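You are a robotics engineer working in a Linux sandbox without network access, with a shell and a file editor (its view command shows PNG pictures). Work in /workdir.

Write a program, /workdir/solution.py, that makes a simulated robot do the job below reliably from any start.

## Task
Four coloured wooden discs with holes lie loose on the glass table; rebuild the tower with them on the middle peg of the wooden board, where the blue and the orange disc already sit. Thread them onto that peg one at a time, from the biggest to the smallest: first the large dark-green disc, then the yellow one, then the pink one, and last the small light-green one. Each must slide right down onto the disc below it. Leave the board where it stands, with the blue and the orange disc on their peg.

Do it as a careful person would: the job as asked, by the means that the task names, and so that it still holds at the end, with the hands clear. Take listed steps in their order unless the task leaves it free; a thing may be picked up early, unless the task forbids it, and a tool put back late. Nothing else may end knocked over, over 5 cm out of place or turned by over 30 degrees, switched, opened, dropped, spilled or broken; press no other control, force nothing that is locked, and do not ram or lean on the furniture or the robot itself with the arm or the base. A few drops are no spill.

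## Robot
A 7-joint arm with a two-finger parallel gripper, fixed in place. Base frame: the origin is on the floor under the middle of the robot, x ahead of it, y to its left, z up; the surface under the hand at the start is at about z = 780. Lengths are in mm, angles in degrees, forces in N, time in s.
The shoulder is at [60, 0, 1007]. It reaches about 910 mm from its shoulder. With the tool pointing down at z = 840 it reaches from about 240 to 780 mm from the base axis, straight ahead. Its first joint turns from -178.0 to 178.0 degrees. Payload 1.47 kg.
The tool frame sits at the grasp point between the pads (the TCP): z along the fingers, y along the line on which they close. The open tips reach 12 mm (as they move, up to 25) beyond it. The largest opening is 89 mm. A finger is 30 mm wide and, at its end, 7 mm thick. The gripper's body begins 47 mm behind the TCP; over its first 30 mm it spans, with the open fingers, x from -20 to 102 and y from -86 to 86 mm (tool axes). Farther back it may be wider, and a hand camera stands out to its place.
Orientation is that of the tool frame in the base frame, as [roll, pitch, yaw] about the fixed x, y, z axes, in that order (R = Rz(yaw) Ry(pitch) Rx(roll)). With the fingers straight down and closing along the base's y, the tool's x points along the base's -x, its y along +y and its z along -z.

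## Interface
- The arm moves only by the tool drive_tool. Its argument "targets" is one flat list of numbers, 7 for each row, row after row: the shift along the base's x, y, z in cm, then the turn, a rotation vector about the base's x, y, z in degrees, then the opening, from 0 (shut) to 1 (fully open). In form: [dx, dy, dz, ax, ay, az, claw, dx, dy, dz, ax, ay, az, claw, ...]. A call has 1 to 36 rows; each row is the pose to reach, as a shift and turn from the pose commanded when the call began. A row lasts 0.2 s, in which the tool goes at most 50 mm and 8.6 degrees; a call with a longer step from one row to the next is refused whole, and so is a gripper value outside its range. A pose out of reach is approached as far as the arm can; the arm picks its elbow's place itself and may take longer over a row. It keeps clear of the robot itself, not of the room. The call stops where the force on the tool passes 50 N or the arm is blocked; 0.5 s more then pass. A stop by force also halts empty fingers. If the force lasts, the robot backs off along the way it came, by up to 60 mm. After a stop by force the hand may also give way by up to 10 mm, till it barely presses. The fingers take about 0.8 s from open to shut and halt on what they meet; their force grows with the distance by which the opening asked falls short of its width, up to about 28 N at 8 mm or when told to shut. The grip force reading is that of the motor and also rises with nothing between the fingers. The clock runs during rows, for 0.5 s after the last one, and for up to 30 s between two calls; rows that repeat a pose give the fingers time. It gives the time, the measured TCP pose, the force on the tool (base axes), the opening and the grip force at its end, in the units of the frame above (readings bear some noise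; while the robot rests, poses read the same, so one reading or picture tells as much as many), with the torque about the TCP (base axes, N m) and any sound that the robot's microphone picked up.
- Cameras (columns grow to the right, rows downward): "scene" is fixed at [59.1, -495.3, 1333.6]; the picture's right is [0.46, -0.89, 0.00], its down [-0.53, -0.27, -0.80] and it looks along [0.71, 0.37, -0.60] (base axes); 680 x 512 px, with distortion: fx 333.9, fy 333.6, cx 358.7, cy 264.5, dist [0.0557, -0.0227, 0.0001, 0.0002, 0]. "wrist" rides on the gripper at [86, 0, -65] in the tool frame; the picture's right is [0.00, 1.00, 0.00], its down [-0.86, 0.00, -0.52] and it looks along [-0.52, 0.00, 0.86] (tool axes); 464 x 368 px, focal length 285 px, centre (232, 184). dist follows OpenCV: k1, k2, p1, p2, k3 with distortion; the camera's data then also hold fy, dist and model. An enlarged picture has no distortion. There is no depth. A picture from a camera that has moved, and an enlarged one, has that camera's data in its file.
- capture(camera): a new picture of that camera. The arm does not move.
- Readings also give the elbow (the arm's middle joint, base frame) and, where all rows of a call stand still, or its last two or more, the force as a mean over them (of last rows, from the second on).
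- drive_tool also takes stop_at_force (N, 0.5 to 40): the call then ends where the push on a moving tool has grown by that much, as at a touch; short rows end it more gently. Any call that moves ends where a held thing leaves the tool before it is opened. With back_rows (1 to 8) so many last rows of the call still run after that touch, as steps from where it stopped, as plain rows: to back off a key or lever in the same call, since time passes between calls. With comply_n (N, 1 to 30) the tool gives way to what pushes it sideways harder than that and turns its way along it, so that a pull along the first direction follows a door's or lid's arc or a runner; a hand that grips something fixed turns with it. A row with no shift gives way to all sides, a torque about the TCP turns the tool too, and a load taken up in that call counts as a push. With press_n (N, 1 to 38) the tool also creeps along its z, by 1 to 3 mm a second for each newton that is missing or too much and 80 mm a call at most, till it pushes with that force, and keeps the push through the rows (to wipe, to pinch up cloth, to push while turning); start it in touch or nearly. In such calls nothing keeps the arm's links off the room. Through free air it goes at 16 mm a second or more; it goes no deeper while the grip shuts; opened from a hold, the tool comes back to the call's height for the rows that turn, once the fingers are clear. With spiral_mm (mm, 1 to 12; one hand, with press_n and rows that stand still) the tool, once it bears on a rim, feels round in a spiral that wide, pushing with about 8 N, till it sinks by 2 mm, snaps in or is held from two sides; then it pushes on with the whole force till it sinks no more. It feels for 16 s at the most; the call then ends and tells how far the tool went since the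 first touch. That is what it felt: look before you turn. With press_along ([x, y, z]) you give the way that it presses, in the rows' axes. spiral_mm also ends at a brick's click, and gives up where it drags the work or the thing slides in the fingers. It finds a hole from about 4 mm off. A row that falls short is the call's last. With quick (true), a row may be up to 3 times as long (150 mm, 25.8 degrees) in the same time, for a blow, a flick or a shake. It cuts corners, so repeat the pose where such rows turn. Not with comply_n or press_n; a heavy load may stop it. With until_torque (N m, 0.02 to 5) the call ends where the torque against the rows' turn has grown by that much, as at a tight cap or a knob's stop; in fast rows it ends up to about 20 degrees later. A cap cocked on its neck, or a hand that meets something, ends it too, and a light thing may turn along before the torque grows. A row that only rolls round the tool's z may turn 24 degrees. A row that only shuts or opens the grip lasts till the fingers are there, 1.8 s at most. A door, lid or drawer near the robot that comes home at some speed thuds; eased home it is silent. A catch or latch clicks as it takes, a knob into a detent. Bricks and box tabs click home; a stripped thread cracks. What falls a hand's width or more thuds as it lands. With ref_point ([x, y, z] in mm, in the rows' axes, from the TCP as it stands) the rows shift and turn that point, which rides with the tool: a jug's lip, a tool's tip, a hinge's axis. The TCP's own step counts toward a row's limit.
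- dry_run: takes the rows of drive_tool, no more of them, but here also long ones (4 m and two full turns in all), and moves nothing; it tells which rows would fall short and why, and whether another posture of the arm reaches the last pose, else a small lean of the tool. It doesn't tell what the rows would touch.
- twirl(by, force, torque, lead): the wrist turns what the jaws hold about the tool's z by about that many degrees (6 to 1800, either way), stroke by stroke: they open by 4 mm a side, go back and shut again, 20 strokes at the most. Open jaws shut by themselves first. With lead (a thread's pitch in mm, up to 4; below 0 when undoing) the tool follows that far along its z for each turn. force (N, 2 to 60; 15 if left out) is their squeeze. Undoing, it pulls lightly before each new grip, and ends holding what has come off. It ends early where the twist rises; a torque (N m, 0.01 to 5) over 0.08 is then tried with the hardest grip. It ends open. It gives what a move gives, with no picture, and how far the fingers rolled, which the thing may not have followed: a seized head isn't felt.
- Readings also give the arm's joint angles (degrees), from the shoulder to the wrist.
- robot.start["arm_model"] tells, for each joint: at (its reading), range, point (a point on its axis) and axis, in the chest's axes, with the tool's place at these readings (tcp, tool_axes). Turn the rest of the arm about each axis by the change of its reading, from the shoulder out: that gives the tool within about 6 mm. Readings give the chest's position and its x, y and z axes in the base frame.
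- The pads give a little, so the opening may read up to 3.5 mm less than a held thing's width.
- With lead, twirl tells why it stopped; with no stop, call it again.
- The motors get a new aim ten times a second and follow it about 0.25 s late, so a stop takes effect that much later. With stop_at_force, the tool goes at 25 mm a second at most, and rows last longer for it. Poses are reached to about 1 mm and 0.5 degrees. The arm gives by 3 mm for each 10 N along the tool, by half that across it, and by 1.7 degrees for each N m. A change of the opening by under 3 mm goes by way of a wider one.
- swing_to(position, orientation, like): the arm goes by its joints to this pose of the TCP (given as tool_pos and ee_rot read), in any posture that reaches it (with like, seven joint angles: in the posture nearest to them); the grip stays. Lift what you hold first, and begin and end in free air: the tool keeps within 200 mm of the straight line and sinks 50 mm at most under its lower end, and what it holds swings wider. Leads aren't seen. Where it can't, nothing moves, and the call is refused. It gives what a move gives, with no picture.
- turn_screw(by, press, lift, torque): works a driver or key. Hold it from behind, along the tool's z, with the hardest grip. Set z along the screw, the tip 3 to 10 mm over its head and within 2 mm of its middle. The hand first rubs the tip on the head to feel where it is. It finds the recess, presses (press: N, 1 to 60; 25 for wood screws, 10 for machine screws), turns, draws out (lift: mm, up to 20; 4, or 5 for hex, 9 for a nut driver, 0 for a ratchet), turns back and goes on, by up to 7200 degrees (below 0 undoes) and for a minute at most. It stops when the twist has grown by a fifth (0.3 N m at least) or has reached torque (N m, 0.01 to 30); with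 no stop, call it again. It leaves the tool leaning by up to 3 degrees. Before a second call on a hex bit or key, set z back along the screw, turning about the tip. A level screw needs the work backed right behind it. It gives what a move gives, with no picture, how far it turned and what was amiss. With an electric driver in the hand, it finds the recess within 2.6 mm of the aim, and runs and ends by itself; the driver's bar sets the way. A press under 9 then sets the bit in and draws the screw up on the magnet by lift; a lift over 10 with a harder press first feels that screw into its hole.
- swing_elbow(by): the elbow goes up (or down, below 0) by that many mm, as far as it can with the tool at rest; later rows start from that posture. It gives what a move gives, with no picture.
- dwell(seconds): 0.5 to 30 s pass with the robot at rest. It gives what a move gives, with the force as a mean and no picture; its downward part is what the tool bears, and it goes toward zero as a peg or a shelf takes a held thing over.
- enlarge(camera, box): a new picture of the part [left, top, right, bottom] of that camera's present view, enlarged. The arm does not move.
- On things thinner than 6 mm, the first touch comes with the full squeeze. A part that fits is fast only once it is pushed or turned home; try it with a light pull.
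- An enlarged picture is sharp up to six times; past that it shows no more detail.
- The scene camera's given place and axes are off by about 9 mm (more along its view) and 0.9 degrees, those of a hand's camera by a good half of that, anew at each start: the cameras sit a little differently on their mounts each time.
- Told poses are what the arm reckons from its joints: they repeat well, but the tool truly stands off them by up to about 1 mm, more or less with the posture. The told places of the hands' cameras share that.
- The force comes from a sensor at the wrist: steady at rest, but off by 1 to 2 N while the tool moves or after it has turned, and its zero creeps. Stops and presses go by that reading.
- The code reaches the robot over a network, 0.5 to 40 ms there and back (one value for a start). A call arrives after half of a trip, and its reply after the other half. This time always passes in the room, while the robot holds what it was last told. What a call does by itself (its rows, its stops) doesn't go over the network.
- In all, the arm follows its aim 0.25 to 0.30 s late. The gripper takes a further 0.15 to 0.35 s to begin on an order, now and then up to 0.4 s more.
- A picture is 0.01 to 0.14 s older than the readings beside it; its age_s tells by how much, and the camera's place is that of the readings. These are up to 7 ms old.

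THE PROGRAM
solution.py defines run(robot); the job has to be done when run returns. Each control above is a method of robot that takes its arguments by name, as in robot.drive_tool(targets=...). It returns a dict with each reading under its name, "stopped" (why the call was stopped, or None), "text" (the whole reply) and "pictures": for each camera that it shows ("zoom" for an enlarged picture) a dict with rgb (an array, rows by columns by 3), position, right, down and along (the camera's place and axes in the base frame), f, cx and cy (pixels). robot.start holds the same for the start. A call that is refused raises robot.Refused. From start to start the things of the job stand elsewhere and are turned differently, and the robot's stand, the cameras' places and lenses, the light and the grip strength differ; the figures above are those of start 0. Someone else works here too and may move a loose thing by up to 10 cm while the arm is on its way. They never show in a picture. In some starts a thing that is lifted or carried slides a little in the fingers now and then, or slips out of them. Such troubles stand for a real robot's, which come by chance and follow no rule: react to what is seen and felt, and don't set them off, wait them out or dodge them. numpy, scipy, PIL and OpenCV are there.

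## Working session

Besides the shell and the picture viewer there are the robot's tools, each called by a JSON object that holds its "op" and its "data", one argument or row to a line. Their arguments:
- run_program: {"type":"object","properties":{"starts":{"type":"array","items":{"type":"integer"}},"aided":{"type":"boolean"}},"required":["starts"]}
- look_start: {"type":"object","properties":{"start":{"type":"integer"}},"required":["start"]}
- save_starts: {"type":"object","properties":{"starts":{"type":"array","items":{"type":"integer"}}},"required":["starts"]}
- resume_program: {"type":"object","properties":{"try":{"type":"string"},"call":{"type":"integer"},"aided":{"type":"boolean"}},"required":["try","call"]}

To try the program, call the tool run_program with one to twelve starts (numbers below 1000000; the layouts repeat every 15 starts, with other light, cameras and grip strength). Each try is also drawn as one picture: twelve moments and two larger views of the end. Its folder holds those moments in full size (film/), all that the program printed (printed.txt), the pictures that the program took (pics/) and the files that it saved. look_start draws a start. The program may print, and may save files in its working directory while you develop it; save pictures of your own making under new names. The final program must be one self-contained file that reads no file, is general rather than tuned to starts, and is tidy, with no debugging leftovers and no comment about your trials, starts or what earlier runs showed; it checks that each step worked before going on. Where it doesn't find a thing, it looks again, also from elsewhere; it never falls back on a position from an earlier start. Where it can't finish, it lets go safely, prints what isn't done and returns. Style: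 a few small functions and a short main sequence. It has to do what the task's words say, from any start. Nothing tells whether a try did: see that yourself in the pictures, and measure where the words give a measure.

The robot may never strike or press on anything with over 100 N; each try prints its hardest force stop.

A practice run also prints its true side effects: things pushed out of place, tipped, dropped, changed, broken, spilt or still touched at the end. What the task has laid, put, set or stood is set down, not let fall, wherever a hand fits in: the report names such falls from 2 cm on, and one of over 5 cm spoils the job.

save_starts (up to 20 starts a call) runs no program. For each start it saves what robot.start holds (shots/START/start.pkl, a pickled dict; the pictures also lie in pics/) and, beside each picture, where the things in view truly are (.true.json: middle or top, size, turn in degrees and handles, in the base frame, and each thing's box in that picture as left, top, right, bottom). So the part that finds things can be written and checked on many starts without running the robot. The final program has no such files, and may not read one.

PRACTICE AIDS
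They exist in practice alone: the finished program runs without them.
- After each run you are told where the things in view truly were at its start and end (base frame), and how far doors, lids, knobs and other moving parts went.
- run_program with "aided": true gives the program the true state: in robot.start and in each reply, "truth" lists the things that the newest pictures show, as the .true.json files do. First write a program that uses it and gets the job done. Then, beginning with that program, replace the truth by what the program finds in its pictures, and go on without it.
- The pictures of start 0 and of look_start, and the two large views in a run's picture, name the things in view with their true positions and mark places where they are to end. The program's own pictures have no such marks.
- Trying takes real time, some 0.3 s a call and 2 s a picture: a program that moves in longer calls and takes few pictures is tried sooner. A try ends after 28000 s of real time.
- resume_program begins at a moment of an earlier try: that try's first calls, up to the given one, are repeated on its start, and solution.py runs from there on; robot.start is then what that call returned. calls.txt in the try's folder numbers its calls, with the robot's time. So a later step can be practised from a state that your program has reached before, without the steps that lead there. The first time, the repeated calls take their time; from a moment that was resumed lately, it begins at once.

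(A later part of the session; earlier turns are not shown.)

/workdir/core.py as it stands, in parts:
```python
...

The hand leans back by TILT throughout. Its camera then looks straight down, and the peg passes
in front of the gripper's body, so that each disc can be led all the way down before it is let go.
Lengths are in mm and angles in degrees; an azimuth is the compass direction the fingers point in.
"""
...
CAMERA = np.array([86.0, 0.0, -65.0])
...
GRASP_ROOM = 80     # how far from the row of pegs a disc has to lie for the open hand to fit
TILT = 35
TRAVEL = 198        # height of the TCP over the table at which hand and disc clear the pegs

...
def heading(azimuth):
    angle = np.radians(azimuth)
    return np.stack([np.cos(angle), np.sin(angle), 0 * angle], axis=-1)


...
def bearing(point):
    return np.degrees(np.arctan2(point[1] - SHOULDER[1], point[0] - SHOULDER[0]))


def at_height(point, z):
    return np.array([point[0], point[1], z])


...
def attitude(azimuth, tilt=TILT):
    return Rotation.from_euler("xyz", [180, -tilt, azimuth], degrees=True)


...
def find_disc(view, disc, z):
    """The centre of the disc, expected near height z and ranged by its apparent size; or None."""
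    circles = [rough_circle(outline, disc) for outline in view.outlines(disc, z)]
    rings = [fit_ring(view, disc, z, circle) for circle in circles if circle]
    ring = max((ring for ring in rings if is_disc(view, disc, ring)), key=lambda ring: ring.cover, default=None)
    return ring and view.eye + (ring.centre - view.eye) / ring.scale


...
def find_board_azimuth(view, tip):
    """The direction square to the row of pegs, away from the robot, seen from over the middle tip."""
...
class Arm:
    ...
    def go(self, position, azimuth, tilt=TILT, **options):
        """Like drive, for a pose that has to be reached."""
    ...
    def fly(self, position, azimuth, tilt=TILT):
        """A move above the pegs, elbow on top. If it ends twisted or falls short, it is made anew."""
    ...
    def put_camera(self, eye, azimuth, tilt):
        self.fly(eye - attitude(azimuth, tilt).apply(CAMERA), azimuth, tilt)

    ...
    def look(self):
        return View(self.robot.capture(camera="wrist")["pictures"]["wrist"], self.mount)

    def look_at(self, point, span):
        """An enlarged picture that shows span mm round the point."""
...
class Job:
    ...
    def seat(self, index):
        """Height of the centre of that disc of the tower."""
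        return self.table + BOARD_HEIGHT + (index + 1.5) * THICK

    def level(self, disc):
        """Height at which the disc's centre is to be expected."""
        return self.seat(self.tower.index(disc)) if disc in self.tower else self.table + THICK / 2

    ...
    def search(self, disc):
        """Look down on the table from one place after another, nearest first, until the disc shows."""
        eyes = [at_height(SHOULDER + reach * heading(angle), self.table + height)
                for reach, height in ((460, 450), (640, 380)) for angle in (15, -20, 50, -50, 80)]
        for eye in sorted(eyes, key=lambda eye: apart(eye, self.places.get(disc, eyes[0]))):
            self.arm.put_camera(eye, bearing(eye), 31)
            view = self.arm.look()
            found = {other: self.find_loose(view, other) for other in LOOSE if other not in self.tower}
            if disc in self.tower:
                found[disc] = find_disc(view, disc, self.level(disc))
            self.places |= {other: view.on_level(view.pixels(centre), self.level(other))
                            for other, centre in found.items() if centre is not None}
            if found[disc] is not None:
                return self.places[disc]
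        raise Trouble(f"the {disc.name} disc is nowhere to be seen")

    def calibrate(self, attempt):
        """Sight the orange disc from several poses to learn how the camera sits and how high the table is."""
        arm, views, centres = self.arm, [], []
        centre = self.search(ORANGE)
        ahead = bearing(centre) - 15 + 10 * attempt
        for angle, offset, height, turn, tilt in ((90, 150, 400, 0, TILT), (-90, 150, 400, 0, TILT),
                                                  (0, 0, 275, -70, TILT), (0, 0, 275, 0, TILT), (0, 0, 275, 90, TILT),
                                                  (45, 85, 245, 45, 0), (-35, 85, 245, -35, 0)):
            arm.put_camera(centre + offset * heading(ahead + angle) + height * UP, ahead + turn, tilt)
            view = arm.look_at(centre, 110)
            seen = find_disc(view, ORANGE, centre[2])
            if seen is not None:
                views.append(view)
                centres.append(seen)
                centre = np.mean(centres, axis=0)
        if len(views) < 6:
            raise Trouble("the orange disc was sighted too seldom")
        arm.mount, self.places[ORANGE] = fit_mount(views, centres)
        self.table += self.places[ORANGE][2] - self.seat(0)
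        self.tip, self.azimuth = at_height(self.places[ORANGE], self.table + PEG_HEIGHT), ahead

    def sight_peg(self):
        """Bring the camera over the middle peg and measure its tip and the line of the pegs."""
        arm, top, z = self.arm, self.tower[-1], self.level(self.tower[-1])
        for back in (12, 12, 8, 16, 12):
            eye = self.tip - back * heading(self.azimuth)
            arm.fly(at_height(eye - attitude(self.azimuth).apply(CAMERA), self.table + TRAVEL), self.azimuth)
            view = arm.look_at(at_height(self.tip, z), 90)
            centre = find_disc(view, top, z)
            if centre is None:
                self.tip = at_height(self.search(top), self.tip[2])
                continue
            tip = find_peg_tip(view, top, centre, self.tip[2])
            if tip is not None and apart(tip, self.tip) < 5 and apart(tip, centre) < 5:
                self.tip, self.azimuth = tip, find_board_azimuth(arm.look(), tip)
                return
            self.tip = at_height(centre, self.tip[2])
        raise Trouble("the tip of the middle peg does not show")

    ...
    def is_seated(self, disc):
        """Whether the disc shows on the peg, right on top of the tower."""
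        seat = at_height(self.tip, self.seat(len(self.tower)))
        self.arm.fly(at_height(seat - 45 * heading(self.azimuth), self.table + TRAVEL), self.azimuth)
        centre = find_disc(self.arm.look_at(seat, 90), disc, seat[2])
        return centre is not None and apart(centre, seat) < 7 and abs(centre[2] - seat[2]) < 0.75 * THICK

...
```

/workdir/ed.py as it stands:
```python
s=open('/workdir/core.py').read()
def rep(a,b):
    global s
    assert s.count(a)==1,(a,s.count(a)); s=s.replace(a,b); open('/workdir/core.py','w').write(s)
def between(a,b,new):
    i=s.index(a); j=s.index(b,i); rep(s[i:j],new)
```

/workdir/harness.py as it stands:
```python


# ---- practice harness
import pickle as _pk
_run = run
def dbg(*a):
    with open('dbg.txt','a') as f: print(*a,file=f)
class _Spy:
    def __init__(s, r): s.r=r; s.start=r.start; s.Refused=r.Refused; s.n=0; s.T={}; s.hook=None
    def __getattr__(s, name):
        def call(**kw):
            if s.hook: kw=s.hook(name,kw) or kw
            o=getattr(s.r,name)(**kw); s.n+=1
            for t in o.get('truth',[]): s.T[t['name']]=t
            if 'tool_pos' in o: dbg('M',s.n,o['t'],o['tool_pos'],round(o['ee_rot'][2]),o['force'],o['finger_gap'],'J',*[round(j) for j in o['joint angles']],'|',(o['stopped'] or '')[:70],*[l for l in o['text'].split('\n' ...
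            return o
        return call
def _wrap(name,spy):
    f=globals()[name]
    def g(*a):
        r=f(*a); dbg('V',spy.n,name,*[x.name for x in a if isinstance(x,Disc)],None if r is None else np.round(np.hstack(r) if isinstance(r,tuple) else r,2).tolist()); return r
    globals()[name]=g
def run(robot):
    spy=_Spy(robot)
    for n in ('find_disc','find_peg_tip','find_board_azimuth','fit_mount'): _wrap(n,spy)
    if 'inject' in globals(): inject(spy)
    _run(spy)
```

```bash
cd /workdir && for s in 20010 20013 20018 20021 20012 20014; do echo == $s; grep -n "fit_mount" runs/022_start$s/dbg.txt | cut -c1-150; awk '$2>=36 && $2<=56' runs/022_start$s/dbg.txt | sed 's/ J .* |/ |/' | cut -c1-170; done
```

```text
== 20010
25:V 20 fit_mount [-0.17, -4.89, -8.9, -0.02, -0.16, 0.77, 523.24, 125.74, 815.41]
M 36 54.3 [631.5, -116.1, 977.6] -11 [0.1, 0.0, 0.0] 47.6 | 
M 37 57.0 [477.4, 127.3, 978.6] -2 [0.1, 0.1, -0.5] 47.6 | 
V 38 find_disc orange [523.3, 125.5, 815.3]
V 38 find_peg_tip orange [522.54, 125.18, 925.16]
V 39 find_board_azimuth -1.98
V 40 find_disc dark-green [478.75, 127.2, 957.55]
M 41 58.5 [521.4, 124.8, 961.4] -2 [0.0, -0.3, -0.3] 47.6 | 
V 42 find_disc dark-green [522.59, 124.99, 940.3]
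M 43 62.4 [521.2, 125.8, 931.1] -2 [-0.3, 0.1, 0.1] 47.6 | 
M 44 65.9 [521.7, 124.4, 868.9] -2 [-0.5, -0.3, 0.3] 47.6 | stopped in row 15: the force on the tool changed by as much as was ask
M 45 67.2 [521.2, 125.2, 867.6] -2 [-0.8, -0.4, 0.0] 47.6 | stopped in row 3: the force on the tool changed by as much as was aske
M 46 68.5 [522.0, 125.3, 868.0] -2 [-1.2, 0.2, 1.3] 47.6 | stopped in row 2: the force on the tool changed by as much as was aske
M 47 69.8 [520.7, 125.4, 867.6] -2 [-0.8, -0.4, 0.1] 47.6 | stopped in row 3: the force on the tool changed by as much as was aske
M 48 70.6 [521.0, 125.5, 867.9] -2 [-0.4, -0.1, 0.1] 47.6 | 
M 49 71.8 [520.8, 124.3, 868.0] -2 [-0.1, 0.0, 0.0] 60.5 | 
M 50 73.3 [520.8, 125.1, 977.9] -2 [0.3, 0.1, 0.4] 60.5 | 
M 51 74.5 [520.9, 125.1, 977.9] -2 [-0.1, -0.3, -0.1] 66.5 | 
M 52 75.6 [478.0, 126.4, 978.7] -2 [0.3, 0.2, 0.0] 66.5 | 
V 53 find_disc dark-green [523.77, 124.91, 828.68]
M 54 76.6 [478.0, 126.3, 978.8] -2 [0.0, 0.0, 0.0] 66.5 | 
M 55 80.8 [349.3, 39.6, 977.8] -105 [0.7, -1.1, 1.1] 61.2 | 
V 56 find_disc yellow [349.19, 40.27, 788.33]
== 20013
25:V 20 fit_mount [2.93, -2.23, 0.33, 0.13, 0.2, 0.48, 471.42, 175.55, 814.4]
M 36 54.3 [657.0, 4.9, 977.2] 31 [0.0, 0.2, -0.4] 48.3 | 
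M 37 57.2 [426.1, 175.9, 978.3] -2 [-0.5, -0.2, -0.2] 47.4 | 
V 38 find_disc orange [471.92, 176.18, 815.83]
V 38 find_peg_tip orange [471.71, 175.45, 924.15]
V 39 find_board_azimuth -1.9
V 40 find_disc dark-green [426.08, 175.75, 958.13]
M 41 58.5 [472.2, 176.3, 958.5] -2 [0.3, -0.2, -0.6] 47.4 | 
V 42 find_disc dark-green [471.72, 175.87, 938.44]
M 43 62.1 [471.4, 175.8, 929.2] -2 [-0.3, 0.0, -0.1] 47.4 | 
M 44 65.5 [472.7, 175.6, 869.9] -2 [-0.5, -0.5, 1.0] 47.4 | stopped in row 15: the force on the tool changed by as much as was ask
M 45 66.7 [472.2, 176.0, 869.5] -2 [-0.8, -0.5, -0.1] 47.4 | stopped in row 3: the force on the tool changed by as much as was aske
M 46 67.9 [473.4, 175.9, 869.7] -2 [-1.0, -0.7, 1.2] 47.4 | stopped in row 3: the force on the tool changed by as much as was aske
M 47 69.0 [471.7, 175.8, 869.4] -2 [-0.7, -0.1, 0.1] 47.4 | stopped in row 3: the force on the tool changed by as much as was aske
M 48 69.7 [472.0, 176.0, 869.6] -2 [-0.4, -0.3, -0.3] 47.4 | 
M 49 71.0 [472.0, 176.0, 869.6] -2 [0.2, 0.0, -0.4] 60.2 | 
M 50 72.6 [472.6, 175.7, 977.0] -2 [0.1, -0.2, 0.1] 60.2 | 
M 51 73.7 [472.6, 175.7, 976.9] -2 [0.3, 0.1, 0.0] 65.9 | 
M 52 74.7 [426.5, 176.1, 976.7] -2 [-0.2, 0.0, -0.1] 65.9 | 
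V 53 find_disc dark-green [471.71, 175.72, 827.45]
M 54 75.5 [427.1, 176.4, 977.0] -2 [0.2, 0.2, 0.1] 65.9 | 
M 55 80.3 [323.3, -32.4, 977.6] 121 [1.7, 0.3, -2.3] 61.1 | 
V 56 find_disc yellow [326.36, -32.54, 789.27]
== 20018
25:V 20 fit_mount [3.02, -2.95, 8.22, -0.48, -0.29, -0.46, 521.06, 124.67, 814.51]
M 36 53.1 [651.3, -53.8, 977.6] 17 [0.1, 0.0, -0.4] 48.3 | 
M 37 55.6 [475.4, 125.0, 977.0] -2 [0.2, -0.2, -0.4] 47.7 | 
V 38 find_disc orange [521.3, 124.62, 814.72]
V 38 find_peg_tip orange [520.82, 124.29, 924.26]
V 39 find_board_azimuth -2.23
V 40 find_disc dark-green [475.23, 124.0, 956.7]
M 41 57.0 [520.9, 126.2, 959.9] -2 [-0.1, 0.2, 0.0] 47.7 | 
V 42 find_disc dark-green [520.63, 125.22, 939.6]
M 43 60.8 [521.5, 125.2, 929.8] -3 [0.2, -0.3, -0.2] 47.7 | 
M 44 64.3 [521.1, 124.8, 868.1] -2 [-0.7, 0.4, 0.1] 47.7 | stopped in row 15: the force on the tool changed by as much as was ask
M 45 65.5 [520.9, 125.3, 867.8] -2 [-0.6, -0.5, -0.1] 47.7 | stopped in row 3: the force on the tool changed by as much as was aske
M 46 66.9 [521.5, 124.9, 867.7] -2 [-0.8, -0.3, 0.4] 47.7 | stopped in row 3: the force on the tool changed by as much as was aske
M 47 68.2 [520.6, 124.5, 866.7] -2 [-0.3, -0.4, -0.5] 47.7 | stopped in row 4: the force on the tool changed by as much as was aske
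M 48 68.9 [520.8, 124.5, 866.8] -2 [-0.4, -0.5, -0.4] 47.7 | 
M 49 70.3 [520.7, 124.5, 866.9] -2 [-0.4, 0.0, -0.1] 60.5 | 
M 50 71.8 [520.5, 125.5, 977.1] -2 [0.2, -0.3, -0.3] 60.5 | 
M 51 73.0 [520.4, 125.2, 977.0] -2 [0.2, -0.3, -0.2] 66.6 | 
M 52 73.9 [476.0, 125.9, 977.2] -2 [0.6, 0.0, 0.1] 66.6 | 
V 53 find_disc dark-green [522.91, 124.42, 827.75]
M 54 74.8 [476.5, 125.8, 977.2] -2 [0.1, -0.1, 0.1] 66.6 | 
M 55 77.1 [444.7, -140.0, 976.5] 48 [0.0, -0.3, -0.5] 61.1 | 
V 56 find_disc yellow [449.38, -134.85, 787.34]
== 20021
24:V 19 fit_mount [-0.06, 1.86, -1.77, 0.21, -0.27, -0.46, 522.77, 175.15, 814.44]
M 36 56.8 [476.4, 177.0, 976.2] -2 [0.3, 0.1, -0.3] 47.7 | 
V 37 find_disc orange [522.83, 175.49, 814.62]
V 37 find_peg_tip orange [522.18, 175.31, 924.19]
V 38 find_board_azimuth -1.7
V 39 find_disc dark-green [478.04, 177.08, 956.07]
M 40 58.2 [521.3, 175.2, 959.8] -2 [-0.1, -0.1, -0.1] 47.7 | 
V 41 find_disc dark-green [522.91, 175.43, 939.27]
M 42 62.0 [520.2, 174.6, 929.9] -2 [-0.3, 0.0, 0.0] 47.7 | 
M 43 65.5 [521.2, 175.5, 869.0] -2 [-0.4, 0.4, -0.2] 47.7 | stopped in row 15: the force on the tool changed by as much as was ask
M 44 66.7 [521.6, 175.6, 869.1] -2 [0.1, -0.1, -0.3] 47.7 | stopped in row 3: the force on the tool changed by as much as was aske
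M 45 68.1 [520.9, 175.6, 867.5] -1 [-0.1, -0.3, -0.1] 47.7 | stopped in row 3: the force on the tool changed by as much as was aske
M 46 69.2 [520.8, 175.9, 867.7] -2 [-0.3, 0.1, 0.0] 47.7 | stopped in row 3: the force on the tool changed by as much as was aske
M 47 69.9 [520.8, 175.9, 868.0] -2 [-0.3, 0.4, 0.1] 47.7 | 
M 48 71.3 [520.6, 175.2, 867.9] -2 [-0.4, 0.3, 0.2] 60.3 | 
M 49 72.8 [520.1, 175.1, 976.6] -2 [0.2, -0.1, 0.0] 60.3 | 
M 50 73.8 [520.2, 175.2, 976.7] -2 [-0.1, 0.2, 0.0] 66.2 | 
M 51 74.8 [477.9, 176.9, 977.9] -2 [0.0, 0.2, 0.5] 66.2 | 
V 52 find_disc dark-green [523.86, 176.41, 827.06]
M 53 75.7 [477.8, 176.7, 977.4] -2 [0.3, -0.1, -0.2] 66.2 | 
M 54 79.0 [371.5, -87.6, 977.6] 82 [-0.1, 0.1, 0.2] 61.0 | 
V 55 find_disc yellow [373.02, -83.7, 788.69]
V 56 find_disc yellow [373.5, -83.94, 787.51]
== 20012
25:V 20 fit_mount [3.95, -4.8, 5.76, 0.32, -0.46, 0.07, 521.41, 175.06, 815.28]
M 36 53.9 [614.6, 27.8, 977.6] 48 [-0.1, 0.4, -0.3] 48.9 | 
M 37 56.3 [475.2, 176.6, 978.6] -2 [0.1, 0.4, -0.5] 48.9 | 
V 38 find_disc orange [521.56, 175.33, 814.78]
V 38 find_peg_tip orange [521.02, 174.9, 925.03]
V 39 find_board_azimuth -1.86
V 40 find_disc dark-green [476.91, 176.29, 956.93]
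M 41 57.8 [519.2, 175.3, 961.1] -2 [-0.1, 0.2, -0.3] 48.9 | 
V 42 find_disc dark-green [520.88, 174.65, 939.79]
M 43 61.4 [519.7, 175.3, 931.1] -2 [0.2, 0.1, -0.2] 48.9 | 
M 44 65.0 [519.6, 175.7, 858.9] -2 [-0.2, 0.2, 0.1] 48.9 | 
M 45 67.2 [519.6, 175.8, 851.3] -2 [0.0, -0.2, -0.3] 48.9 | stopped in row 8: the force on the tool changed by as much as was aske
M 46 68.6 [518.7, 175.7, 851.4] -2 [-0.1, -0.1, -0.6] 60.3 | 
M 47 70.4 [518.8, 175.5, 977.7] -2 [0.4, -0.2, -0.1] 60.9 | 
M 48 71.3 [475.7, 176.1, 978.2] -2 [0.0, 0.1, -0.1] 60.9 | 
V 49 find_disc dark-green [520.18, 175.14, 827.08]
M 50 72.3 [476.1, 176.0, 978.3] -2 [0.1, 0.2, -0.4] 60.3 | 
M 51 75.5 [345.5, 150.9, 977.8] -77 [0.7, 0.4, -0.4] 61.5 | 
V 52 find_disc yellow [355.75, 149.71, 788.32]
V 53 find_disc yellow [356.09, 149.45, 788.29]
M 54 76.4 [356.3, 151.8, 968.0] -78 [0.7, -0.2, -0.3] 61.5 | 
M 55 82.5 [355.2, 151.3, 831.2] -78 [0.2, 0.3, 0.1] 61.5 | 
V 56 find_disc yellow [356.01, 149.16, 788.13]
== 20014
25:V 20 fit_mount [-2.11, -1.72, -4.6, 0.25, 0.22, 0.34, 471.84, 174.67, 813.38]
M 36 54.3 [687.3, -70.5, 975.6] -6 [0.2, 0.5, -0.7] 48.8 | 
M 37 57.3 [426.5, 174.9, 976.1] -2 [-0.7, 0.3, -0.2] 48.8 | 
V 38 find_disc orange [472.1, 174.53, 814.83]
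V 38 find_peg_tip orange [471.89, 174.06, 923.13]
V 39 find_board_azimuth -2.07
V 40 find_disc dark-green [427.94, 173.4, 954.17]
M 41 58.8 [470.6, 175.6, 960.1] -2 [0.0, 0.0, -0.6] 48.8 | 
V 42 find_disc dark-green [471.96, 174.27, 938.31]
M 43 62.7 [470.3, 175.7, 929.9] -2 [0.0, -0.1, -0.2] 48.8 | 
M 44 66.3 [470.0, 175.4, 858.2] -2 [-0.6, 0.0, 0.0] 48.8 | 
M 45 68.0 [469.8, 176.0, 852.4] -2 [0.2, -0.4, -0.2] 48.8 | stopped in row 6: the force on the tool changed by as much as was aske
M 46 69.2 [469.9, 176.0, 852.5] -2 [-0.1, -0.4, 0.0] 60.4 | 
M 47 70.8 [469.9, 174.9, 975.1] -2 [0.5, 0.0, -0.3] 60.4 | 
M 48 71.9 [427.2, 176.3, 976.6] -2 [0.3, 0.0, 0.0] 60.4 | 
V 49 find_disc dark-green [471.54, 175.42, 826.69]
M 50 72.8 [427.3, 176.5, 976.6] -2 [0.1, -0.1, 0.1] 60.4 | 
M 51 76.4 [347.2, -112.9, 976.3] 84 [0.5, -0.6, -0.3] 61.6 | 
V 52 find_disc yellow [347.87, -110.26, 783.1]
V 53 find_disc yellow [348.24, -109.91, 786.74]
M 54 77.3 [347.8, -111.9, 965.9] 84 [0.3, -0.5, -0.4] 61.6 | 
M 55 83.5 [348.6, -112.1, 829.7] 84 [0.0, -0.5, 0.3] 61.6 | 
V 56 find_disc yellow [348.89, -109.44, 787.52]
```

```bash
cd /workdir && ls runs/022_start20010/ runs/022_start20010/film runs/022_start20010/pics | head -80; sed -n 40,52p runs/022_start20010/calls.txt | cut -c1-260; python3 - <<'E'
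import glob,re
for f in sorted(glob.glob('runs/*/dbg.txt')):
    L=[l for l in open(f) if l.startswith('M')]
    out=[];prev=None
    for l in L:
        m=re.match(r'M (\d+) ([\d.]+) \[(.*?)\] (-?\d+) \[(.*?)\] ([\d.-]+)',l)
        if not m: continue
        p=[float(x) for x in m[3].split(',')]; g=float(m[6])
        if prev and g>prev[1]+6 and prev[1]>25 and 840<p[2]<930 and abs(p[2]-prev[0][2])<3: out.append(f'{p[2]:.0f}/{prev[1]}')
        prev=(p,g)
    print(f[5:-8],*out)
E
```

```text
runs/022_start20010/:
calls.txt
dbg.txt
film
film.png
pics
printed.txt
solution.py

runs/022_start20010/film:
00_0s.png
01_15s.png
02_34s.png
03_51s.png
04_69s.png
05_81s.png
06_101s.png
07_115s.png
08_136s.png
09_155s.png
10_183s.png
11_199s.png

runs/022_start20010/pics:
000_scene.json
000_scene.png
000_wrist.json
000_wrist.png
004_wrist.json
004_wrist.png
007_zoom.json
007_zoom.png
011_zoom.json
011_zoom.png
014_zoom.json
014_zoom.png
017_zoom.json
017_zoom.png
019_zoom.json
019_zoom.png
022_zoom.json
022_zoom.png
024_zoom.json
024_zoom.png
027_zoom.json
027_zoom.png
028_wrist.json
028_wrist.png
031_wrist.json
031_wrist.png
032_zoom.json
032_zoom.png
036_zoom.json
036_zoom.png
046_zoom.json
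046_zoom.png
047_wrist.json
047_wrist.png
048_zoom.json
048_zoom.png
050_zoom.json
050_zoom.png
064_zoom.json
064_zoom.png
068_wrist.json
068_wrist.png
069_zoom.json
069_zoom.png
073_zoom.json
073_zoom.png
083_zoom.json
083_zoom.png
084_wrist.json
084_wrist.png
085_zoom.json
085_zoom.png
087_zoom.json
087_zoom.png
096_zoom.json
096_zoom.png
40 57.1 s enlarge
41 58.5 s drive_tool
42 58.6 s enlarge
43 62.4 s drive_tool
44 65.9 s drive_tool
45 67.2 s drive_tool
46 68.5 s drive_tool
47 69.8 s drive_tool
48 70.6 s drive_tool
49 71.8 s drive_tool
50 73.3 s drive_tool
51 74.5 s drive_tool
52 75.6 s drive_tool
005_start15
005_start16
005_start17
005_start19
005_start20
005_start21
005_start23
005_start24
005_start25
005_start26
005_start27
005_start29
006_start103 852/48.9 869/42.4 884/38.8 898/33.6
006_start107 850/48.8 872/42.0 882/39.2 898/34.0
006_start112 870/47.2
006_start117 851/49.3 867/43.7 883/39.1 898/33.5
007_start112 851/48.8 869/42.8 882/38.0 898/34.0
007_start128 868/47.7 867/44.2 882/39.0 899/33.9
008_start150 851/47.5 867/42.8 882/39.2 898/34.6
008_start151 851/48.8 868/42.8 883/39.2 898/33.2
008_start152 851/48.9 869/42.9 883/39.3 897/34.3
008_start153 851/48.0 867/43.9 882/39.3 898/34.5
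008_start154 851/48.9 867/42.9 883/38.3 898/33.2
008_start155 851/49.3 869/42.3 884/38.5 899/34.3
008_start156 853/48.8 867/44.0 882/38.8 898/33.7
008_start158 851/47.7 867/44.1 882/39.1 898/34.4
008_start159 852/47.6 867/42.8 882/38.4 898/33.2
008_start160 852/48.8 867/44.0 883/37.4 899/33.7
008_start161 851/47.6 867/44.0 882/39.2 898/34.4
008_start164 867/47.2 868/44.0 883/39.2
011_start151 869/47.6 868/42.4 883/39.2 898/34.0
011_start164 850/47.5 867/44.0 883/39.2 898/34.5
012_start150
012_start152
012_start153
012_start155 851/47.6 868/42.3
013_start10110 851/47.5 867/42.9
013_start11211 868/48.8 866/44.0
013_start1201 851/49.0 868/42.8 883/39.1 898/34.3
013_start12312 870/46.4 868/43.7 882/38.0 897/33.4
013_start2302 850/48.8 867/43.9 882/39.1 898/34.0
013_start3403 850/48.8 867/44.0
013_start4504
013_start5605 851/48.8 867/43.9 882/38.3 898/33.7
013_start6706 851/48.6 867/42.6 882/38.4 897/33.8
013_start7807 850/48.2 866/42.5 882/37.4 898/33.5
013_start8908 851/48.7 867/44.1 882/39.7 898/33.6
013_start9009 850/47.7 868/42.9 882/38.4 896/32.7
018_start151 908/48.8 851/48.0
018_start152
018_start153 852/48.4 868/43.9
018_start160
019_start152
020_start152
021_start152
022_start20010 868/47.6 867/42.7 882/39.2 898/34.3
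022_start20011 868/48.3 868/43.2 882/38.3 898/34.0
022_start20012 851/48.9 866/44.1 882/39.3 898/34.5
022_start20013 870/47.4 867/44.2 882/38.4 898/34.6
022_start20014 852/48.8 867/42.8 882/38.4 898/34.0
022_start20015 851/48.2 867/42.8 882/39.2 898/34.6
022_start20016 852/49.0 866/43.9 882/38.8 899/33.7
022_start20017 866/47.6 868/42.9 882/38.3 898/33.1
022_start20018 867/47.7 867/43.2 882/39.0 897/33.6
022_start20019 852/47.6 870/42.4 883/38.0 898/33.6
022_start20020 851/48.8 867/44.0 883/38.1 898/33.7
022_start20021 868/47.7 867/44.0 883/39.2 898/34.4
```

```bash
cd /workdir && python3 -c "
from PIL import Image
im=Image.open('runs/022_start20010/film/04_69s.png'); print(im.size)
im.resize((im.width*2,im.height*2),Image.LANCZOS).save('m.png')"; cat runs/022_start20010/printed.txt
```

```text
(640, 400)
Trying again: the dark-green disc was not felt to meet the tower
The tower is rebuilt.
```

View /workdir/m.png

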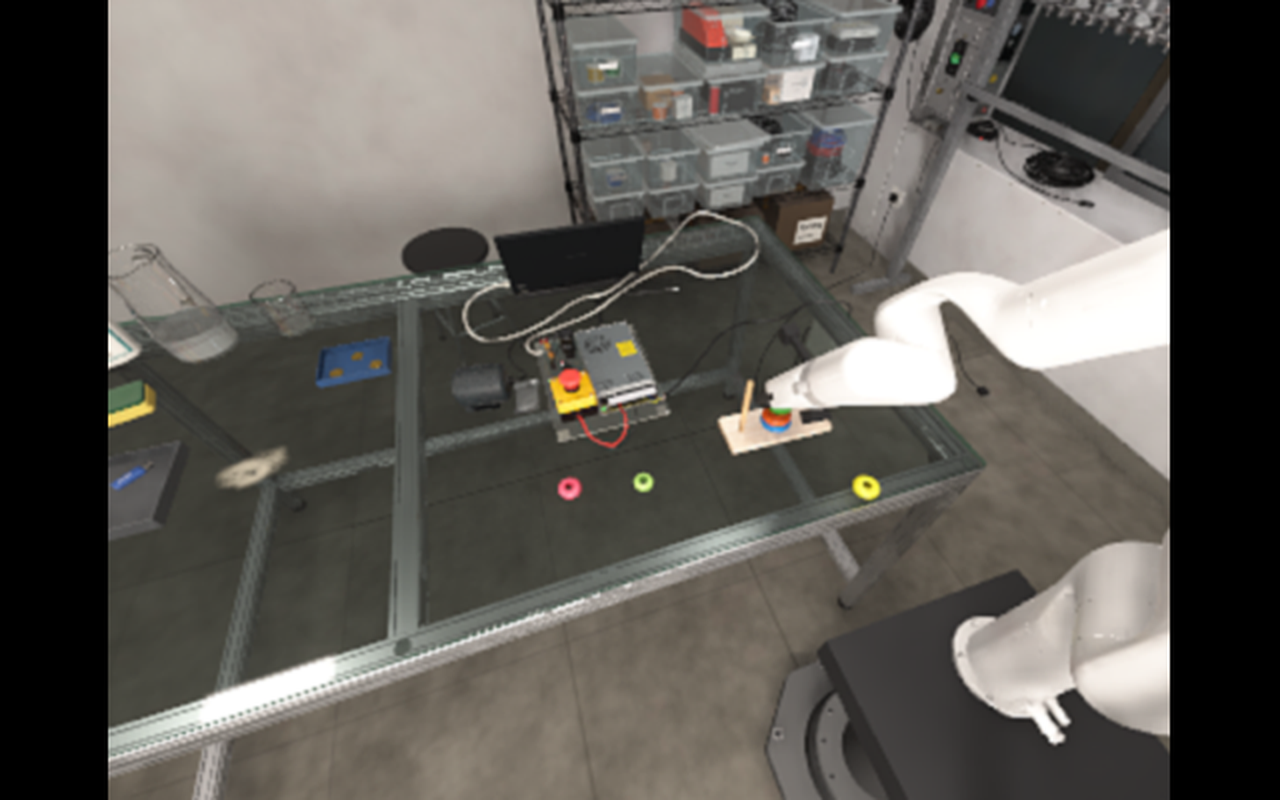

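```bash
cd /workdir && cp core.py core_t35.py && python3 - <<'E'
from ed import *
rep('''TILT = 35
''','''TILT = 39           # lean of the hand from the vertical when it handles a disc
DOWN = 31           # lean at which the hand's camera looks straight down
''')
rep('''The hand leans back by TILT throughout. Its camera then looks straight down, and the peg passes
in front of the gripper's body, so that each disc can be led all the way down before it is let go.
''','''The hand leans back while it works. Its camera then sees the discs from above, and the peg passes
in front of the gripper's body, so that each disc can be led all the way down before it is let go.
''')
rep("self.arm.put_camera(eye, bearing(eye), 31)","self.arm.put_camera(eye, bearing(eye), DOWN)")
rep('''((90, 150, 400, 0, TILT), (-90, 150, 400, 0, TILT),
                                                  (0, 0, 275, -70, TILT), (0, 0, 275, 0, TILT), (0, 0, 275, 90, TILT),''',
'''((90, 150, 400, 0, DOWN), (-90, 150, 400, 0, DOWN),
                                                  (0, 0, 275, -70, DOWN), (0, 0, 275, 0, DOWN), (0, 0, 275, 90, DOWN),''')
rep('''    def sight_peg(self):
''','''    def look_down_peg(self, z, back=12):
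        """An enlarged view of the tower at height z, from that far behind the middle peg."""
        eye = self.tip - back * heading(self.azimuth)
        position = at_height(eye - attitude(self.azimuth, DOWN).apply(CAMERA), self.table + TRAVEL)
        self.arm.fly(position, self.azimuth, DOWN)
        return self.arm.look_at(at_height(self.tip, z), 90)

    def sight_peg(self):
''')
rep('''            eye = self.tip - back * heading(self.azimuth)
            arm.fly(at_height(eye - attitude(self.azimuth).apply(CAMERA), self.table + TRAVEL), self.azimuth)
            view = arm.look_at(at_height(self.tip, z), 90)
''','''            view = self.look_down_peg(z, back)
''')
rep('''        arm, top, z = self.arm, self.tower[-1], self.level(self.tower[-1])
''','''        top, z = self.tower[-1], self.level(self.tower[-1])
''')
rep("find_board_azimuth(arm.look(), tip)","find_board_azimuth(self.arm.look(), tip)")
rep('''        self.arm.fly(at_height(seat - 45 * heading(self.azimuth), self.table + TRAVEL), self.azimuth)
        centre = find_disc(self.arm.look_at(seat, 90), disc, seat[2])
''','''        centre = find_disc(self.look_down_peg(seat[2]), disc, seat[2])
''')
E
cat > rel.py <<'E'
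import glob,re,sys
for f in sorted(glob.glob(sys.argv[1]+'/dbg.txt')):
    out=[];prev=None;last=None
    for l in open(f):
        if l.startswith('V') and 'None' in l: out.append('['+' '.join(l.split()[1:4])+']')
        m=re.match(r'M (\d+) ([\d.]+) \[(.*?)\] (-?\d+) \[(.*?)\] ([\d.-]+)',l)
        if not m: continue
        p=[float(x) for x in m[3].split(',')]; g=float(m[6])
        if prev and g>prev[1]+6.5 and prev[1]>25 and p[2]<930 and abs(p[2]-prev[0][2])<3: out.append(f'{p[2]:.0f}/{prev[1]}')
        prev=(p,g)
    c=open(f[:-7]+'calls.txt').read()
    print(f[5:-8],*out,'swing_to',c.count('swing_to'))
E
cat core.py harness.py > solution.py && python3 -c "import solution"
```

```text
(no output)
```

{"op": "run_program", "data": {
  "starts": [20010,20011,20013,20017,20018,20021,20022,20023,20024]
}}

```text
start 20010: the program ran to its end; ended at 192 s after 136 calls; force stops 0; side effects: none; picture: runs/023_start20010/film.png
truly, at the start (base frame, mm): large green disc middle [632.0, -117.0, 788.0], turned -147.0 degrees; middle peg top [521.0, 125.0, 792.0], turned -92.0 degrees; yellow disc middle [348.0, 40.0, 788.0], turned 32.0 degrees; pink disc middle [507.0, 522.0, 788.0], turned -157.0 degrees; small green disc middle [478.0, 399.0, 788.0], turned 42.0 degrees; orange disc middle [522.0, 126.0, 815.0], turned -73.0 degrees; blue disc middle [521.0, 125.0, 800.0], turned -90.0 degrees; wooden peg board middle [521.0, 125.0, 852.0], turned -92.0 degrees
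truly, at the end (base frame, mm): large green disc middle [522.0, 126.0, 831.0], turned -136.0 degrees; middle peg top [521.0, 125.0, 792.0], turned -92.0 degrees; yellow disc middle [522.0, 126.0, 846.0], turned 134.0 degrees; pink disc middle [521.0, 125.0, 861.0], turned 152.0 degrees; small green disc middle [522.0, 125.0, 876.0], turned -4.0 degrees; orange disc middle [522.0, 126.0, 815.0], turned -73.0 degrees; blue disc middle [521.0, 125.0, 800.0], turned -90.0 degrees; wooden peg board middle [521.0, 125.0, 852.0], turned -92.0 degrees; terminal cover middle [653.0, 367.0, 816.0], turned to -0.0 degrees (shut 0.0, open 85.0); mains cord middle [773.0, 29.0, 783.0]; red stop button middle [680.0, 473.0, 869.0], slid to 0.0 (shut 0.0, open 4.0)
truly, parts that move: terminal cover turns from 0 (shut) to 85 (open) degrees: -0 at the start, -0 to -0 on the way, -0 at the end; red stop button slides from 0 (shut) to 4 (open) mm: 0 at the start, 0 to 0 on the way, 0 at the end; servo flange turns from 0 (shut) to 360 (open) degrees: 0 at the start, 0 to 0 on the way, 0 at the end
The tower is rebuilt.

start 20011: the program ran to its end; ended at 178 s after 131 calls; force stops 0; side effects: none; picture: runs/023_start20011/film.png
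truly, at the start (base frame, mm): large green disc middle [689.0, -178.0, 788.0], turned 161.0 degrees; middle peg top [571.0, 75.0, 792.0], turned -92.0 degrees; yellow disc middle [494.0, -144.0, 788.0], turned 15.0 degrees; pink disc middle [567.0, 436.0, 788.0], turned -165.0 degrees; small green disc middle [399.0, 296.0, 788.0], turned 131.0 degrees; orange disc middle [572.0, 76.0, 815.0], turned -73.0 degrees; blue disc middle [571.0, 75.0, 800.0], turned -90.0 degrees; wooden peg board middle [571.0, 75.0, 852.0], turned -92.0 degrees
truly, at the end (base frame, mm): large green disc middle [572.0, 77.0, 831.0], turned 175.0 degrees; middle peg top [571.0, 75.0, 792.0], turned -92.0 degrees; yellow disc middle [572.0, 76.0, 846.0], turned -22.0 degrees; pink disc middle [571.0, 75.0, 861.0], turned 153.0 degrees; small green disc middle [572.0, 76.0, 876.0], turned 147.0 degrees; orange disc middle [572.0, 76.0, 815.0], turned -73.0 degrees; blue disc middle [571.0, 75.0, 800.0], turned -90.0 degrees; wooden peg board middle [571.0, 75.0, 852.0], turned -92.0 degrees; terminal cover middle [703.0, 317.0, 816.0], turned to -0.0 degrees (shut 0.0, open 85.0); mains cord middle [823.0, -21.0, 783.0]; red stop button middle [731.0, 423.0, 869.0], slid to 0.0 (shut 0.0, open 4.0)
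truly, parts that move: terminal cover turns from 0 (shut) to 85 (open) degrees: -0 at the start, -0 to -0 on the way, -0 at the end; red stop button slides from 0 (shut) to 4 (open) mm: 0 at the start, 0 to 0 on the way, 0 at the end; servo flange turns from 0 (shut) to 360 (open) degrees: 0 at the start, 0 to 0 on the way, 0 at the end
The tower is rebuilt.

start 20013: the program ran to its end; ended at 191 s after 138 calls; force stops 0; side effects: none; picture: runs/023_start20013/film.png
truly, at the start (base frame, mm): large green disc middle [658.0, 5.0, 788.0], turned 130.0 degrees; middle peg top [471.0, 175.0, 792.0], turned -92.0 degrees; yellow disc middle [327.0, -32.0, 788.0], turned -154.0 degrees; pink disc middle [423.0, 562.0, 788.0], turned -26.0 degrees; small green disc middle [371.0, 418.0, 788.0], turned 176.0 degrees; orange disc middle [472.0, 176.0, 815.0], turned -73.0 degrees; blue disc middle [471.0, 175.0, 800.0], turned -90.0 degrees; wooden peg board middle [471.0, 175.0, 852.0], turned -92.0 degrees
truly, at the end (base frame, mm): large green disc middle [469.0, 175.0, 831.0], turned 103.0 degrees; middle peg top [471.0, 175.0, 792.0], turned -92.0 degrees; yellow disc middle [469.0, 175.0, 846.0], turned 91.0 degrees; pink disc middle [469.0, 175.0, 861.0], turned -77.0 degrees; small green disc middle [471.0, 176.0, 876.0], turned 128.0 degrees; orange disc middle [471.0, 175.0, 815.0], turned -73.0 degrees; blue disc middle [470.0, 174.0, 800.0], turned -90.0 degrees; wooden peg board middle [471.0, 175.0, 852.0], turned -92.0 degrees; terminal cover middle [603.0, 417.0, 816.0], turned to -0.0 degrees (shut 0.0, open 85.0); mains cord middle [723.0, 79.0, 783.0]; red stop button middle [631.0, 523.0, 869.0], slid to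 0.0 (shut 0.0, open 4.0)
truly, parts that move: terminal cover turns from 0 (shut) to 85 (open) degrees: -0 at the start, -0 to -0 on the way, -0 at the end; red stop button slides from 0 (shut) to 4 (open) mm: 0 at the start, 0 to 0 on the way, 0 at the end; servo flange turns from 0 (shut) to 360 (open) degrees: 0 at the start, 0 to 0 on the way, 0 at the end
The tower is rebuilt.

start 20017: the program ran to its end; ended at 243 s after 166 calls; force stops 0; side effects: none; picture: runs/023_start20017/film.png
truly, at the start (base frame, mm): large green disc middle [762.0, 18.0, 788.0], turned -63.0 degrees; middle peg top [521.0, 125.0, 792.0], turned -92.0 degrees; yellow disc middle [463.0, -31.0, 788.0], turned 135.0 degrees; pink disc middle [518.0, 454.0, 788.0], turned -145.0 degrees; small green disc middle [446.0, 366.0, 788.0], turned -99.0 degrees; orange disc middle [522.0, 126.0, 815.0], turned -73.0 degrees; blue disc middle [521.0, 125.0, 800.0], turned -90.0 degrees; wooden peg board middle [521.0, 125.0, 852.0], turned -92.0 degrees; mains cord middle [773.0, 29.0, 783.0]
truly, at the end (base frame, mm): large green disc middle [521.0, 126.0, 831.0], turned -136.0 degrees; middle peg top [521.0, 125.0, 792.0], turned -92.0 degrees; yellow disc middle [521.0, 126.0, 846.0], turned 74.0 degrees; pink disc middle [522.0, 125.0, 861.0], turned -143.0 degrees; small green disc middle [521.0, 126.0, 876.0], turned -142.0 degrees; orange disc middle [522.0, 126.0, 815.0], turned -73.0 degrees; blue disc middle [521.0, 125.0, 800.0], turned -90.0 degrees; wooden peg board middle [521.0, 125.0, 852.0], turned -92.0 degrees; terminal cover middle [653.0, 367.0, 816.0], turned to -0.0 degrees (shut 0.0, open 85.0); mains cord middle [773.0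, 29.0, 783.0]; red stop button middle [681.0, 473.0, 869.0], slid to 0.0 (shut 0.0, open 4.0)
truly, parts that move: terminal cover turns from 0 (shut) to 85 (open) degrees: -0 at the start, -0 to -0 on the way, -0 at the end; red stop button slides from 0 (shut) to 4 (open) mm: 0 at the start, 0 to 0 on the way, 0 at the end
Trying again: it found no way there; nothing moved
The tower is rebuilt.

start 20018: the program ran to its end; ended at 186 s after 134 calls; force stops 0; side effects: none; picture: runs/023_start20018/film.png
truly, at the start (base frame, mm): large green disc middle [653.0, -53.0, 788.0], turned 159.0 degrees; middle peg top [521.0, 125.0, 792.0], turned -92.0 degrees; yellow disc middle [451.0, -134.0, 788.0], turned -69.0 degrees; pink disc middle [495.0, 455.0, 788.0], turned -109.0 degrees; small green disc middle [413.0, 371.0, 788.0], turned -108.0 degrees; orange disc middle [522.0, 126.0, 815.0], turned -73.0 degrees; blue disc middle [521.0, 125.0, 800.0], turned -90.0 degrees; wooden peg board middle [521.0, 125.0, 852.0], turned -92.0 degrees; mains cord middle [773.0, 29.0, 783.0]
truly, at the end (base frame, mm): large green disc middle [522.0, 126.0, 831.0], turned 139.0 degrees; middle peg top [521.0, 125.0, 792.0], turned -92.0 degrees; yellow disc middle [521.0, 125.0, 846.0], turned -119.0 degrees; pink disc middle [521.0, 126.0, 861.0], turned -162.0 degrees; small green disc middle [522.0, 126.0, 876.0], turned -139.0 degrees; orange disc middle [522.0, 126.0, 815.0], turned -73.0 degrees; blue disc middle [521.0, 125.0, 800.0], turned -90.0 degrees; wooden peg board middle [521.0, 125.0, 852.0], turned -92.0 degrees; terminal cover middle [653.0, 367.0, 816.0], turned to -0.0 degrees (shut 0.0, open 85.0); mains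 cord middle [773.0, 29.0, 783.0]; red stop button middle [681.0, 473.0, 869.0], slid to 0.0 (shut 0.0, open 4.0)
truly, parts that move: terminal cover turns from 0 (shut) to 85 (open) degrees: -0 at the start, -0 to -0 on the way, -0 at the end; red stop button slides from 0 (shut) to 4 (open) mm: 0 at the start, 0 to 0 on the way, 0 at the end; servo flange turns from 0 (shut) to 360 (open) degrees: 0 at the start, 0 to 0 on the way, 0 at the end
The tower is rebuilt.

start 20021: the program ran to its end; ended at 185 s after 132 calls; force stops 0; side effects: none; picture: runs/023_start20021/film.png
truly, at the start (base frame, mm): large green disc middle [724.0, -73.0, 788.0], turned -139.0 degrees; middle peg top [521.0, 175.0, 792.0], turned -92.0 degrees; yellow disc middle [373.0, -84.0, 788.0], turned 80.0 degrees; pink disc middle [514.0, 475.0, 788.0], turned -139.0 degrees; small green disc middle [433.0, 426.0, 788.0], turned -102.0 degrees; orange disc middle [522.0, 176.0, 815.0], turned -73.0 degrees; blue disc middle [521.0, 175.0, 800.0], turned -90.0 degrees; wooden peg board middle [521.0, 175.0, 852.0], turned -92.0 degrees
truly, at the end (base frame, mm): large green disc middle [521.0, 176.0, 831.0], turned -135.0 degrees; middle peg top [521.0, 175.0, 792.0], turned -92.0 degrees; yellow disc middle [521.0, 175.0, 846.0], turned -4.0 degrees; pink disc middle [522.0, 176.0, 861.0], turned -157.0 degrees; small green disc middle [521.0, 176.0, 876.0], turned -153.0 degrees; orange disc middle [522.0, 176.0, 815.0], turned -73.0 degrees; blue disc middle [521.0, 175.0, 800.0], turned -90.0 degrees; wooden peg board middle [521.0, 175.0, 852.0], turned -92.0 degrees; terminal cover middle [653.0, 417.0, 816.0], turned to -0.0 degrees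 (shut 0.0, open 85.0); mains cord middle [773.0, 79.0, 783.0]; red stop button middle [681.0, 523.0, 869.0], slid to 0.0 (shut 0.0, open 4.0)
truly, parts that move: terminal cover turns from 0 (shut) to 85 (open) degrees: -0 at the start, -0 to -0 on the way, -0 at the end; red stop button slides from 0 (shut) to 4 (open) mm: 0 at the start, 0 to 0 on the way, 0 at the end; servo flange turns from 0 (shut) to 360 (open) degrees: 0 at the start, 0 to 0 on the way, 0 at the end
The tower is rebuilt.

start 20022: the program ran to its end; ended at 204 s after 144 calls; force stops 0; side effects: none; picture: runs/023_start20022/film.png
truly, at the start (base frame, mm): large green disc middle [736.0, -37.0, 788.0], turned 94.0 degrees; middle peg top [521.0, 75.0, 792.0], turned -92.0 degrees; yellow disc middle [399.0, -100.0, 788.0], turned -145.0 degrees; pink disc middle [517.0, 489.0, 788.0], turned 103.0 degrees; small green disc middle [358.0, 372.0, 788.0], turned -116.0 degrees; orange disc middle [522.0, 76.0, 815.0], turned -73.0 degrees; blue disc middle [521.0, 75.0, 800.0], turned -90.0 degrees; wooden peg board middle [521.0, 75.0, 852.0], turned -92.0 degrees; terminal cover middle [653.0, 317.0, 816.0], turned to -0.0 degrees (shut 0.0, open 85.0)
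truly, at the end (base frame, mm): large green disc middle [522.0, 75.0, 831.0], turned 41.0 degrees; middle peg top [521.0, 75.0, 792.0], turned -92.0 degrees; yellow disc middle [522.0, 75.0, 846.0], turned 134.0 degrees; pink disc middle [521.0, 74.0, 861.0], turned 53.0 degrees; small green disc middle [522.0, 75.0, 876.0], turned -125.0 degrees; orange disc middle [522.0, 76.0, 815.0], turned -73.0 degrees; blue disc middle [521.0, 75.0, 800.0], turned -90.0 degrees; wooden peg board middle [521.0, 75.0, 852.0], turned -92.0 degrees; terminal cover middle [653.0, 317.0, 816.0], turned to -0.0 degrees (shut 0.0, open 85.0); mains cord middle [773.0, -21.0, 783.0]; red stop button middle [681.0, 423.0, 869.0], slid to 0.0 (shut 0.0, open 4.0)
truly, parts that move: terminal cover turns from 0 (shut) to 85 (open) degrees: -0 at the start, -0 to -0 on the way, -0 at the end; red stop button slides from 0 (shut) to 4 (open) mm: 0 at the start, 0 to 0 on the way, 0 at the end
The tower is rebuilt.

start 20023: the program ran to its end; ended at 196 s after 136 calls; force stops 0; side effects: none; picture: runs/023_start20023/film.png
truly, at the start (base frame, mm): large green disc middle [573.0, 128.0, 788.0], turned -3.0 degrees; middle peg top [471.0, 175.0, 792.0], turned -92.0 degrees; yellow disc middle [378.0, 67.0, 788.0], turned 17.0 degrees; pink disc middle [452.0, 553.0, 788.0], turned 176.0 degrees; small green disc middle [331.0, 458.0, 788.0], turned -169.0 degrees; orange disc middle [472.0, 176.0, 815.0], turned -73.0 degrees; blue disc middle [471.0, 175.0, 800.0], turned -90.0 degrees; wooden peg board middle [471.0, 175.0, 852.0], turned -92.0 degrees; mains cord middle [723.0, 79.0, 783.0]; mains plug middle [745.0, -159.0, 678.0], turned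 0.0 degrees
truly, at the end (base frame, mm): large green disc middle [471.0, 176.0, 831.0], turned -95.0 degrees; middle peg top [471.0, 175.0, 792.0], turned -92.0 degrees; yellow disc middle [472.0, 175.0, 846.0], turned -116.0 degrees; pink disc middle [472.0, 175.0, 861.0], turned 119.0 degrees; small green disc middle [472.0, 175.0, 876.0], turned 131.0 degrees; orange disc middle [472.0, 176.0, 815.0], turned -73.0 degrees; blue disc middle [471.0, 175.0, 800.0], turned -90.0 degrees; wooden peg board middle [471.0, 175.0, 852.0], turned -92.0 degrees; terminal cover middle [603.0, 417.0, 816.0], turned to -0.0 degrees (shut 0.0, open 85.0); mains cord middle [723.0, 79.0, 783.0]; red stop button middle [631.0, 523.0, 869.0], slid to 0.0 (shut 0.0, open 4.0)
truly, parts that move: terminal cover turns from 0 (shut) to 85 (open) degrees: -0 at the start, -0 to -0 on the way, -0 at the end; red stop button slides from 0 (shut) to 4 (open) mm: 0 at the start, 0 to 0 on the way, 0 at the end; servo flange turns from 0 (shut) to 360 (open) degrees: 0 at the start, 0 to 0 on the way, 0 at the end
The tower is rebuilt.

start 20024: the program ran to its end; ended at 298 s after 201 calls; force stops 0; side effects: none; picture: runs/023_start20024/film.png
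truly, at the start (base frame, mm): large green disc middle [610.0, 25.0, 788.0], turned 109.0 degrees; middle peg top [471.0, 175.0, 792.0], turned -92.0 degrees; yellow disc middle [394.0, -85.0, 788.0], turned -109.0 degrees; pink disc middle [459.0, 511.0, 788.0], turned -79.0 degrees; small green disc middle [311.0, 413.0, 788.0], turned -69.0 degrees; orange disc middle [472.0, 176.0, 815.0], turned -73.0 degrees; blue disc middle [471.0, 175.0, 800.0], turned -90.0 degrees; wooden peg board middle [471.0, 175.0, 852.0], turned -92.0 degrees; mains cord middle [723.0, 79.0, 783.0]
truly, at the end (base frame, mm): large green disc middle [472.0, 176.0, 831.0], turned 73.0 degrees; middle peg top [471.0, 175.0, 792.0], turned -92.0 degrees; yellow disc middle [471.0, 175.0, 846.0], turned 168.0 degrees; pink disc middle [471.0, 176.0, 861.0], turned -77.0 degrees; small green disc middle [472.0, 174.0, 876.0], turned -78.0 degrees; orange disc middle [472.0, 176.0, 815.0], turned -73.0 degrees; blue disc middle [471.0, 175.0, 800.0], turned -90.0 degrees; wooden peg board middle [471.0, 175.0, 852.0], turned -92.0 degrees; terminal cover middle [603.0, 417.0, 816.0], turned to -0.0 degrees (shut 0.0, open 85.0); mains cord middle [723.0, 79.0, 783.0]; red stop button middle [631.0, 523.0, 869.0], slid to 0.0 (shut 0.0, open 4.0)
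truly, parts that move: terminal cover turns from 0 (shut) to 85 (open) degrees: -0 at the start, -0 to -0 on the way, -0 at the end; red stop button slides from 0 (shut) to 4 (open) mm: 0 at the start, 0 to 0 on the way, 0 at the end
Trying again: the pink disc has tipped in the fingers or left them
Trying again: the pink disc has tipped in the fingers or left them
The tower is rebuilt.
```

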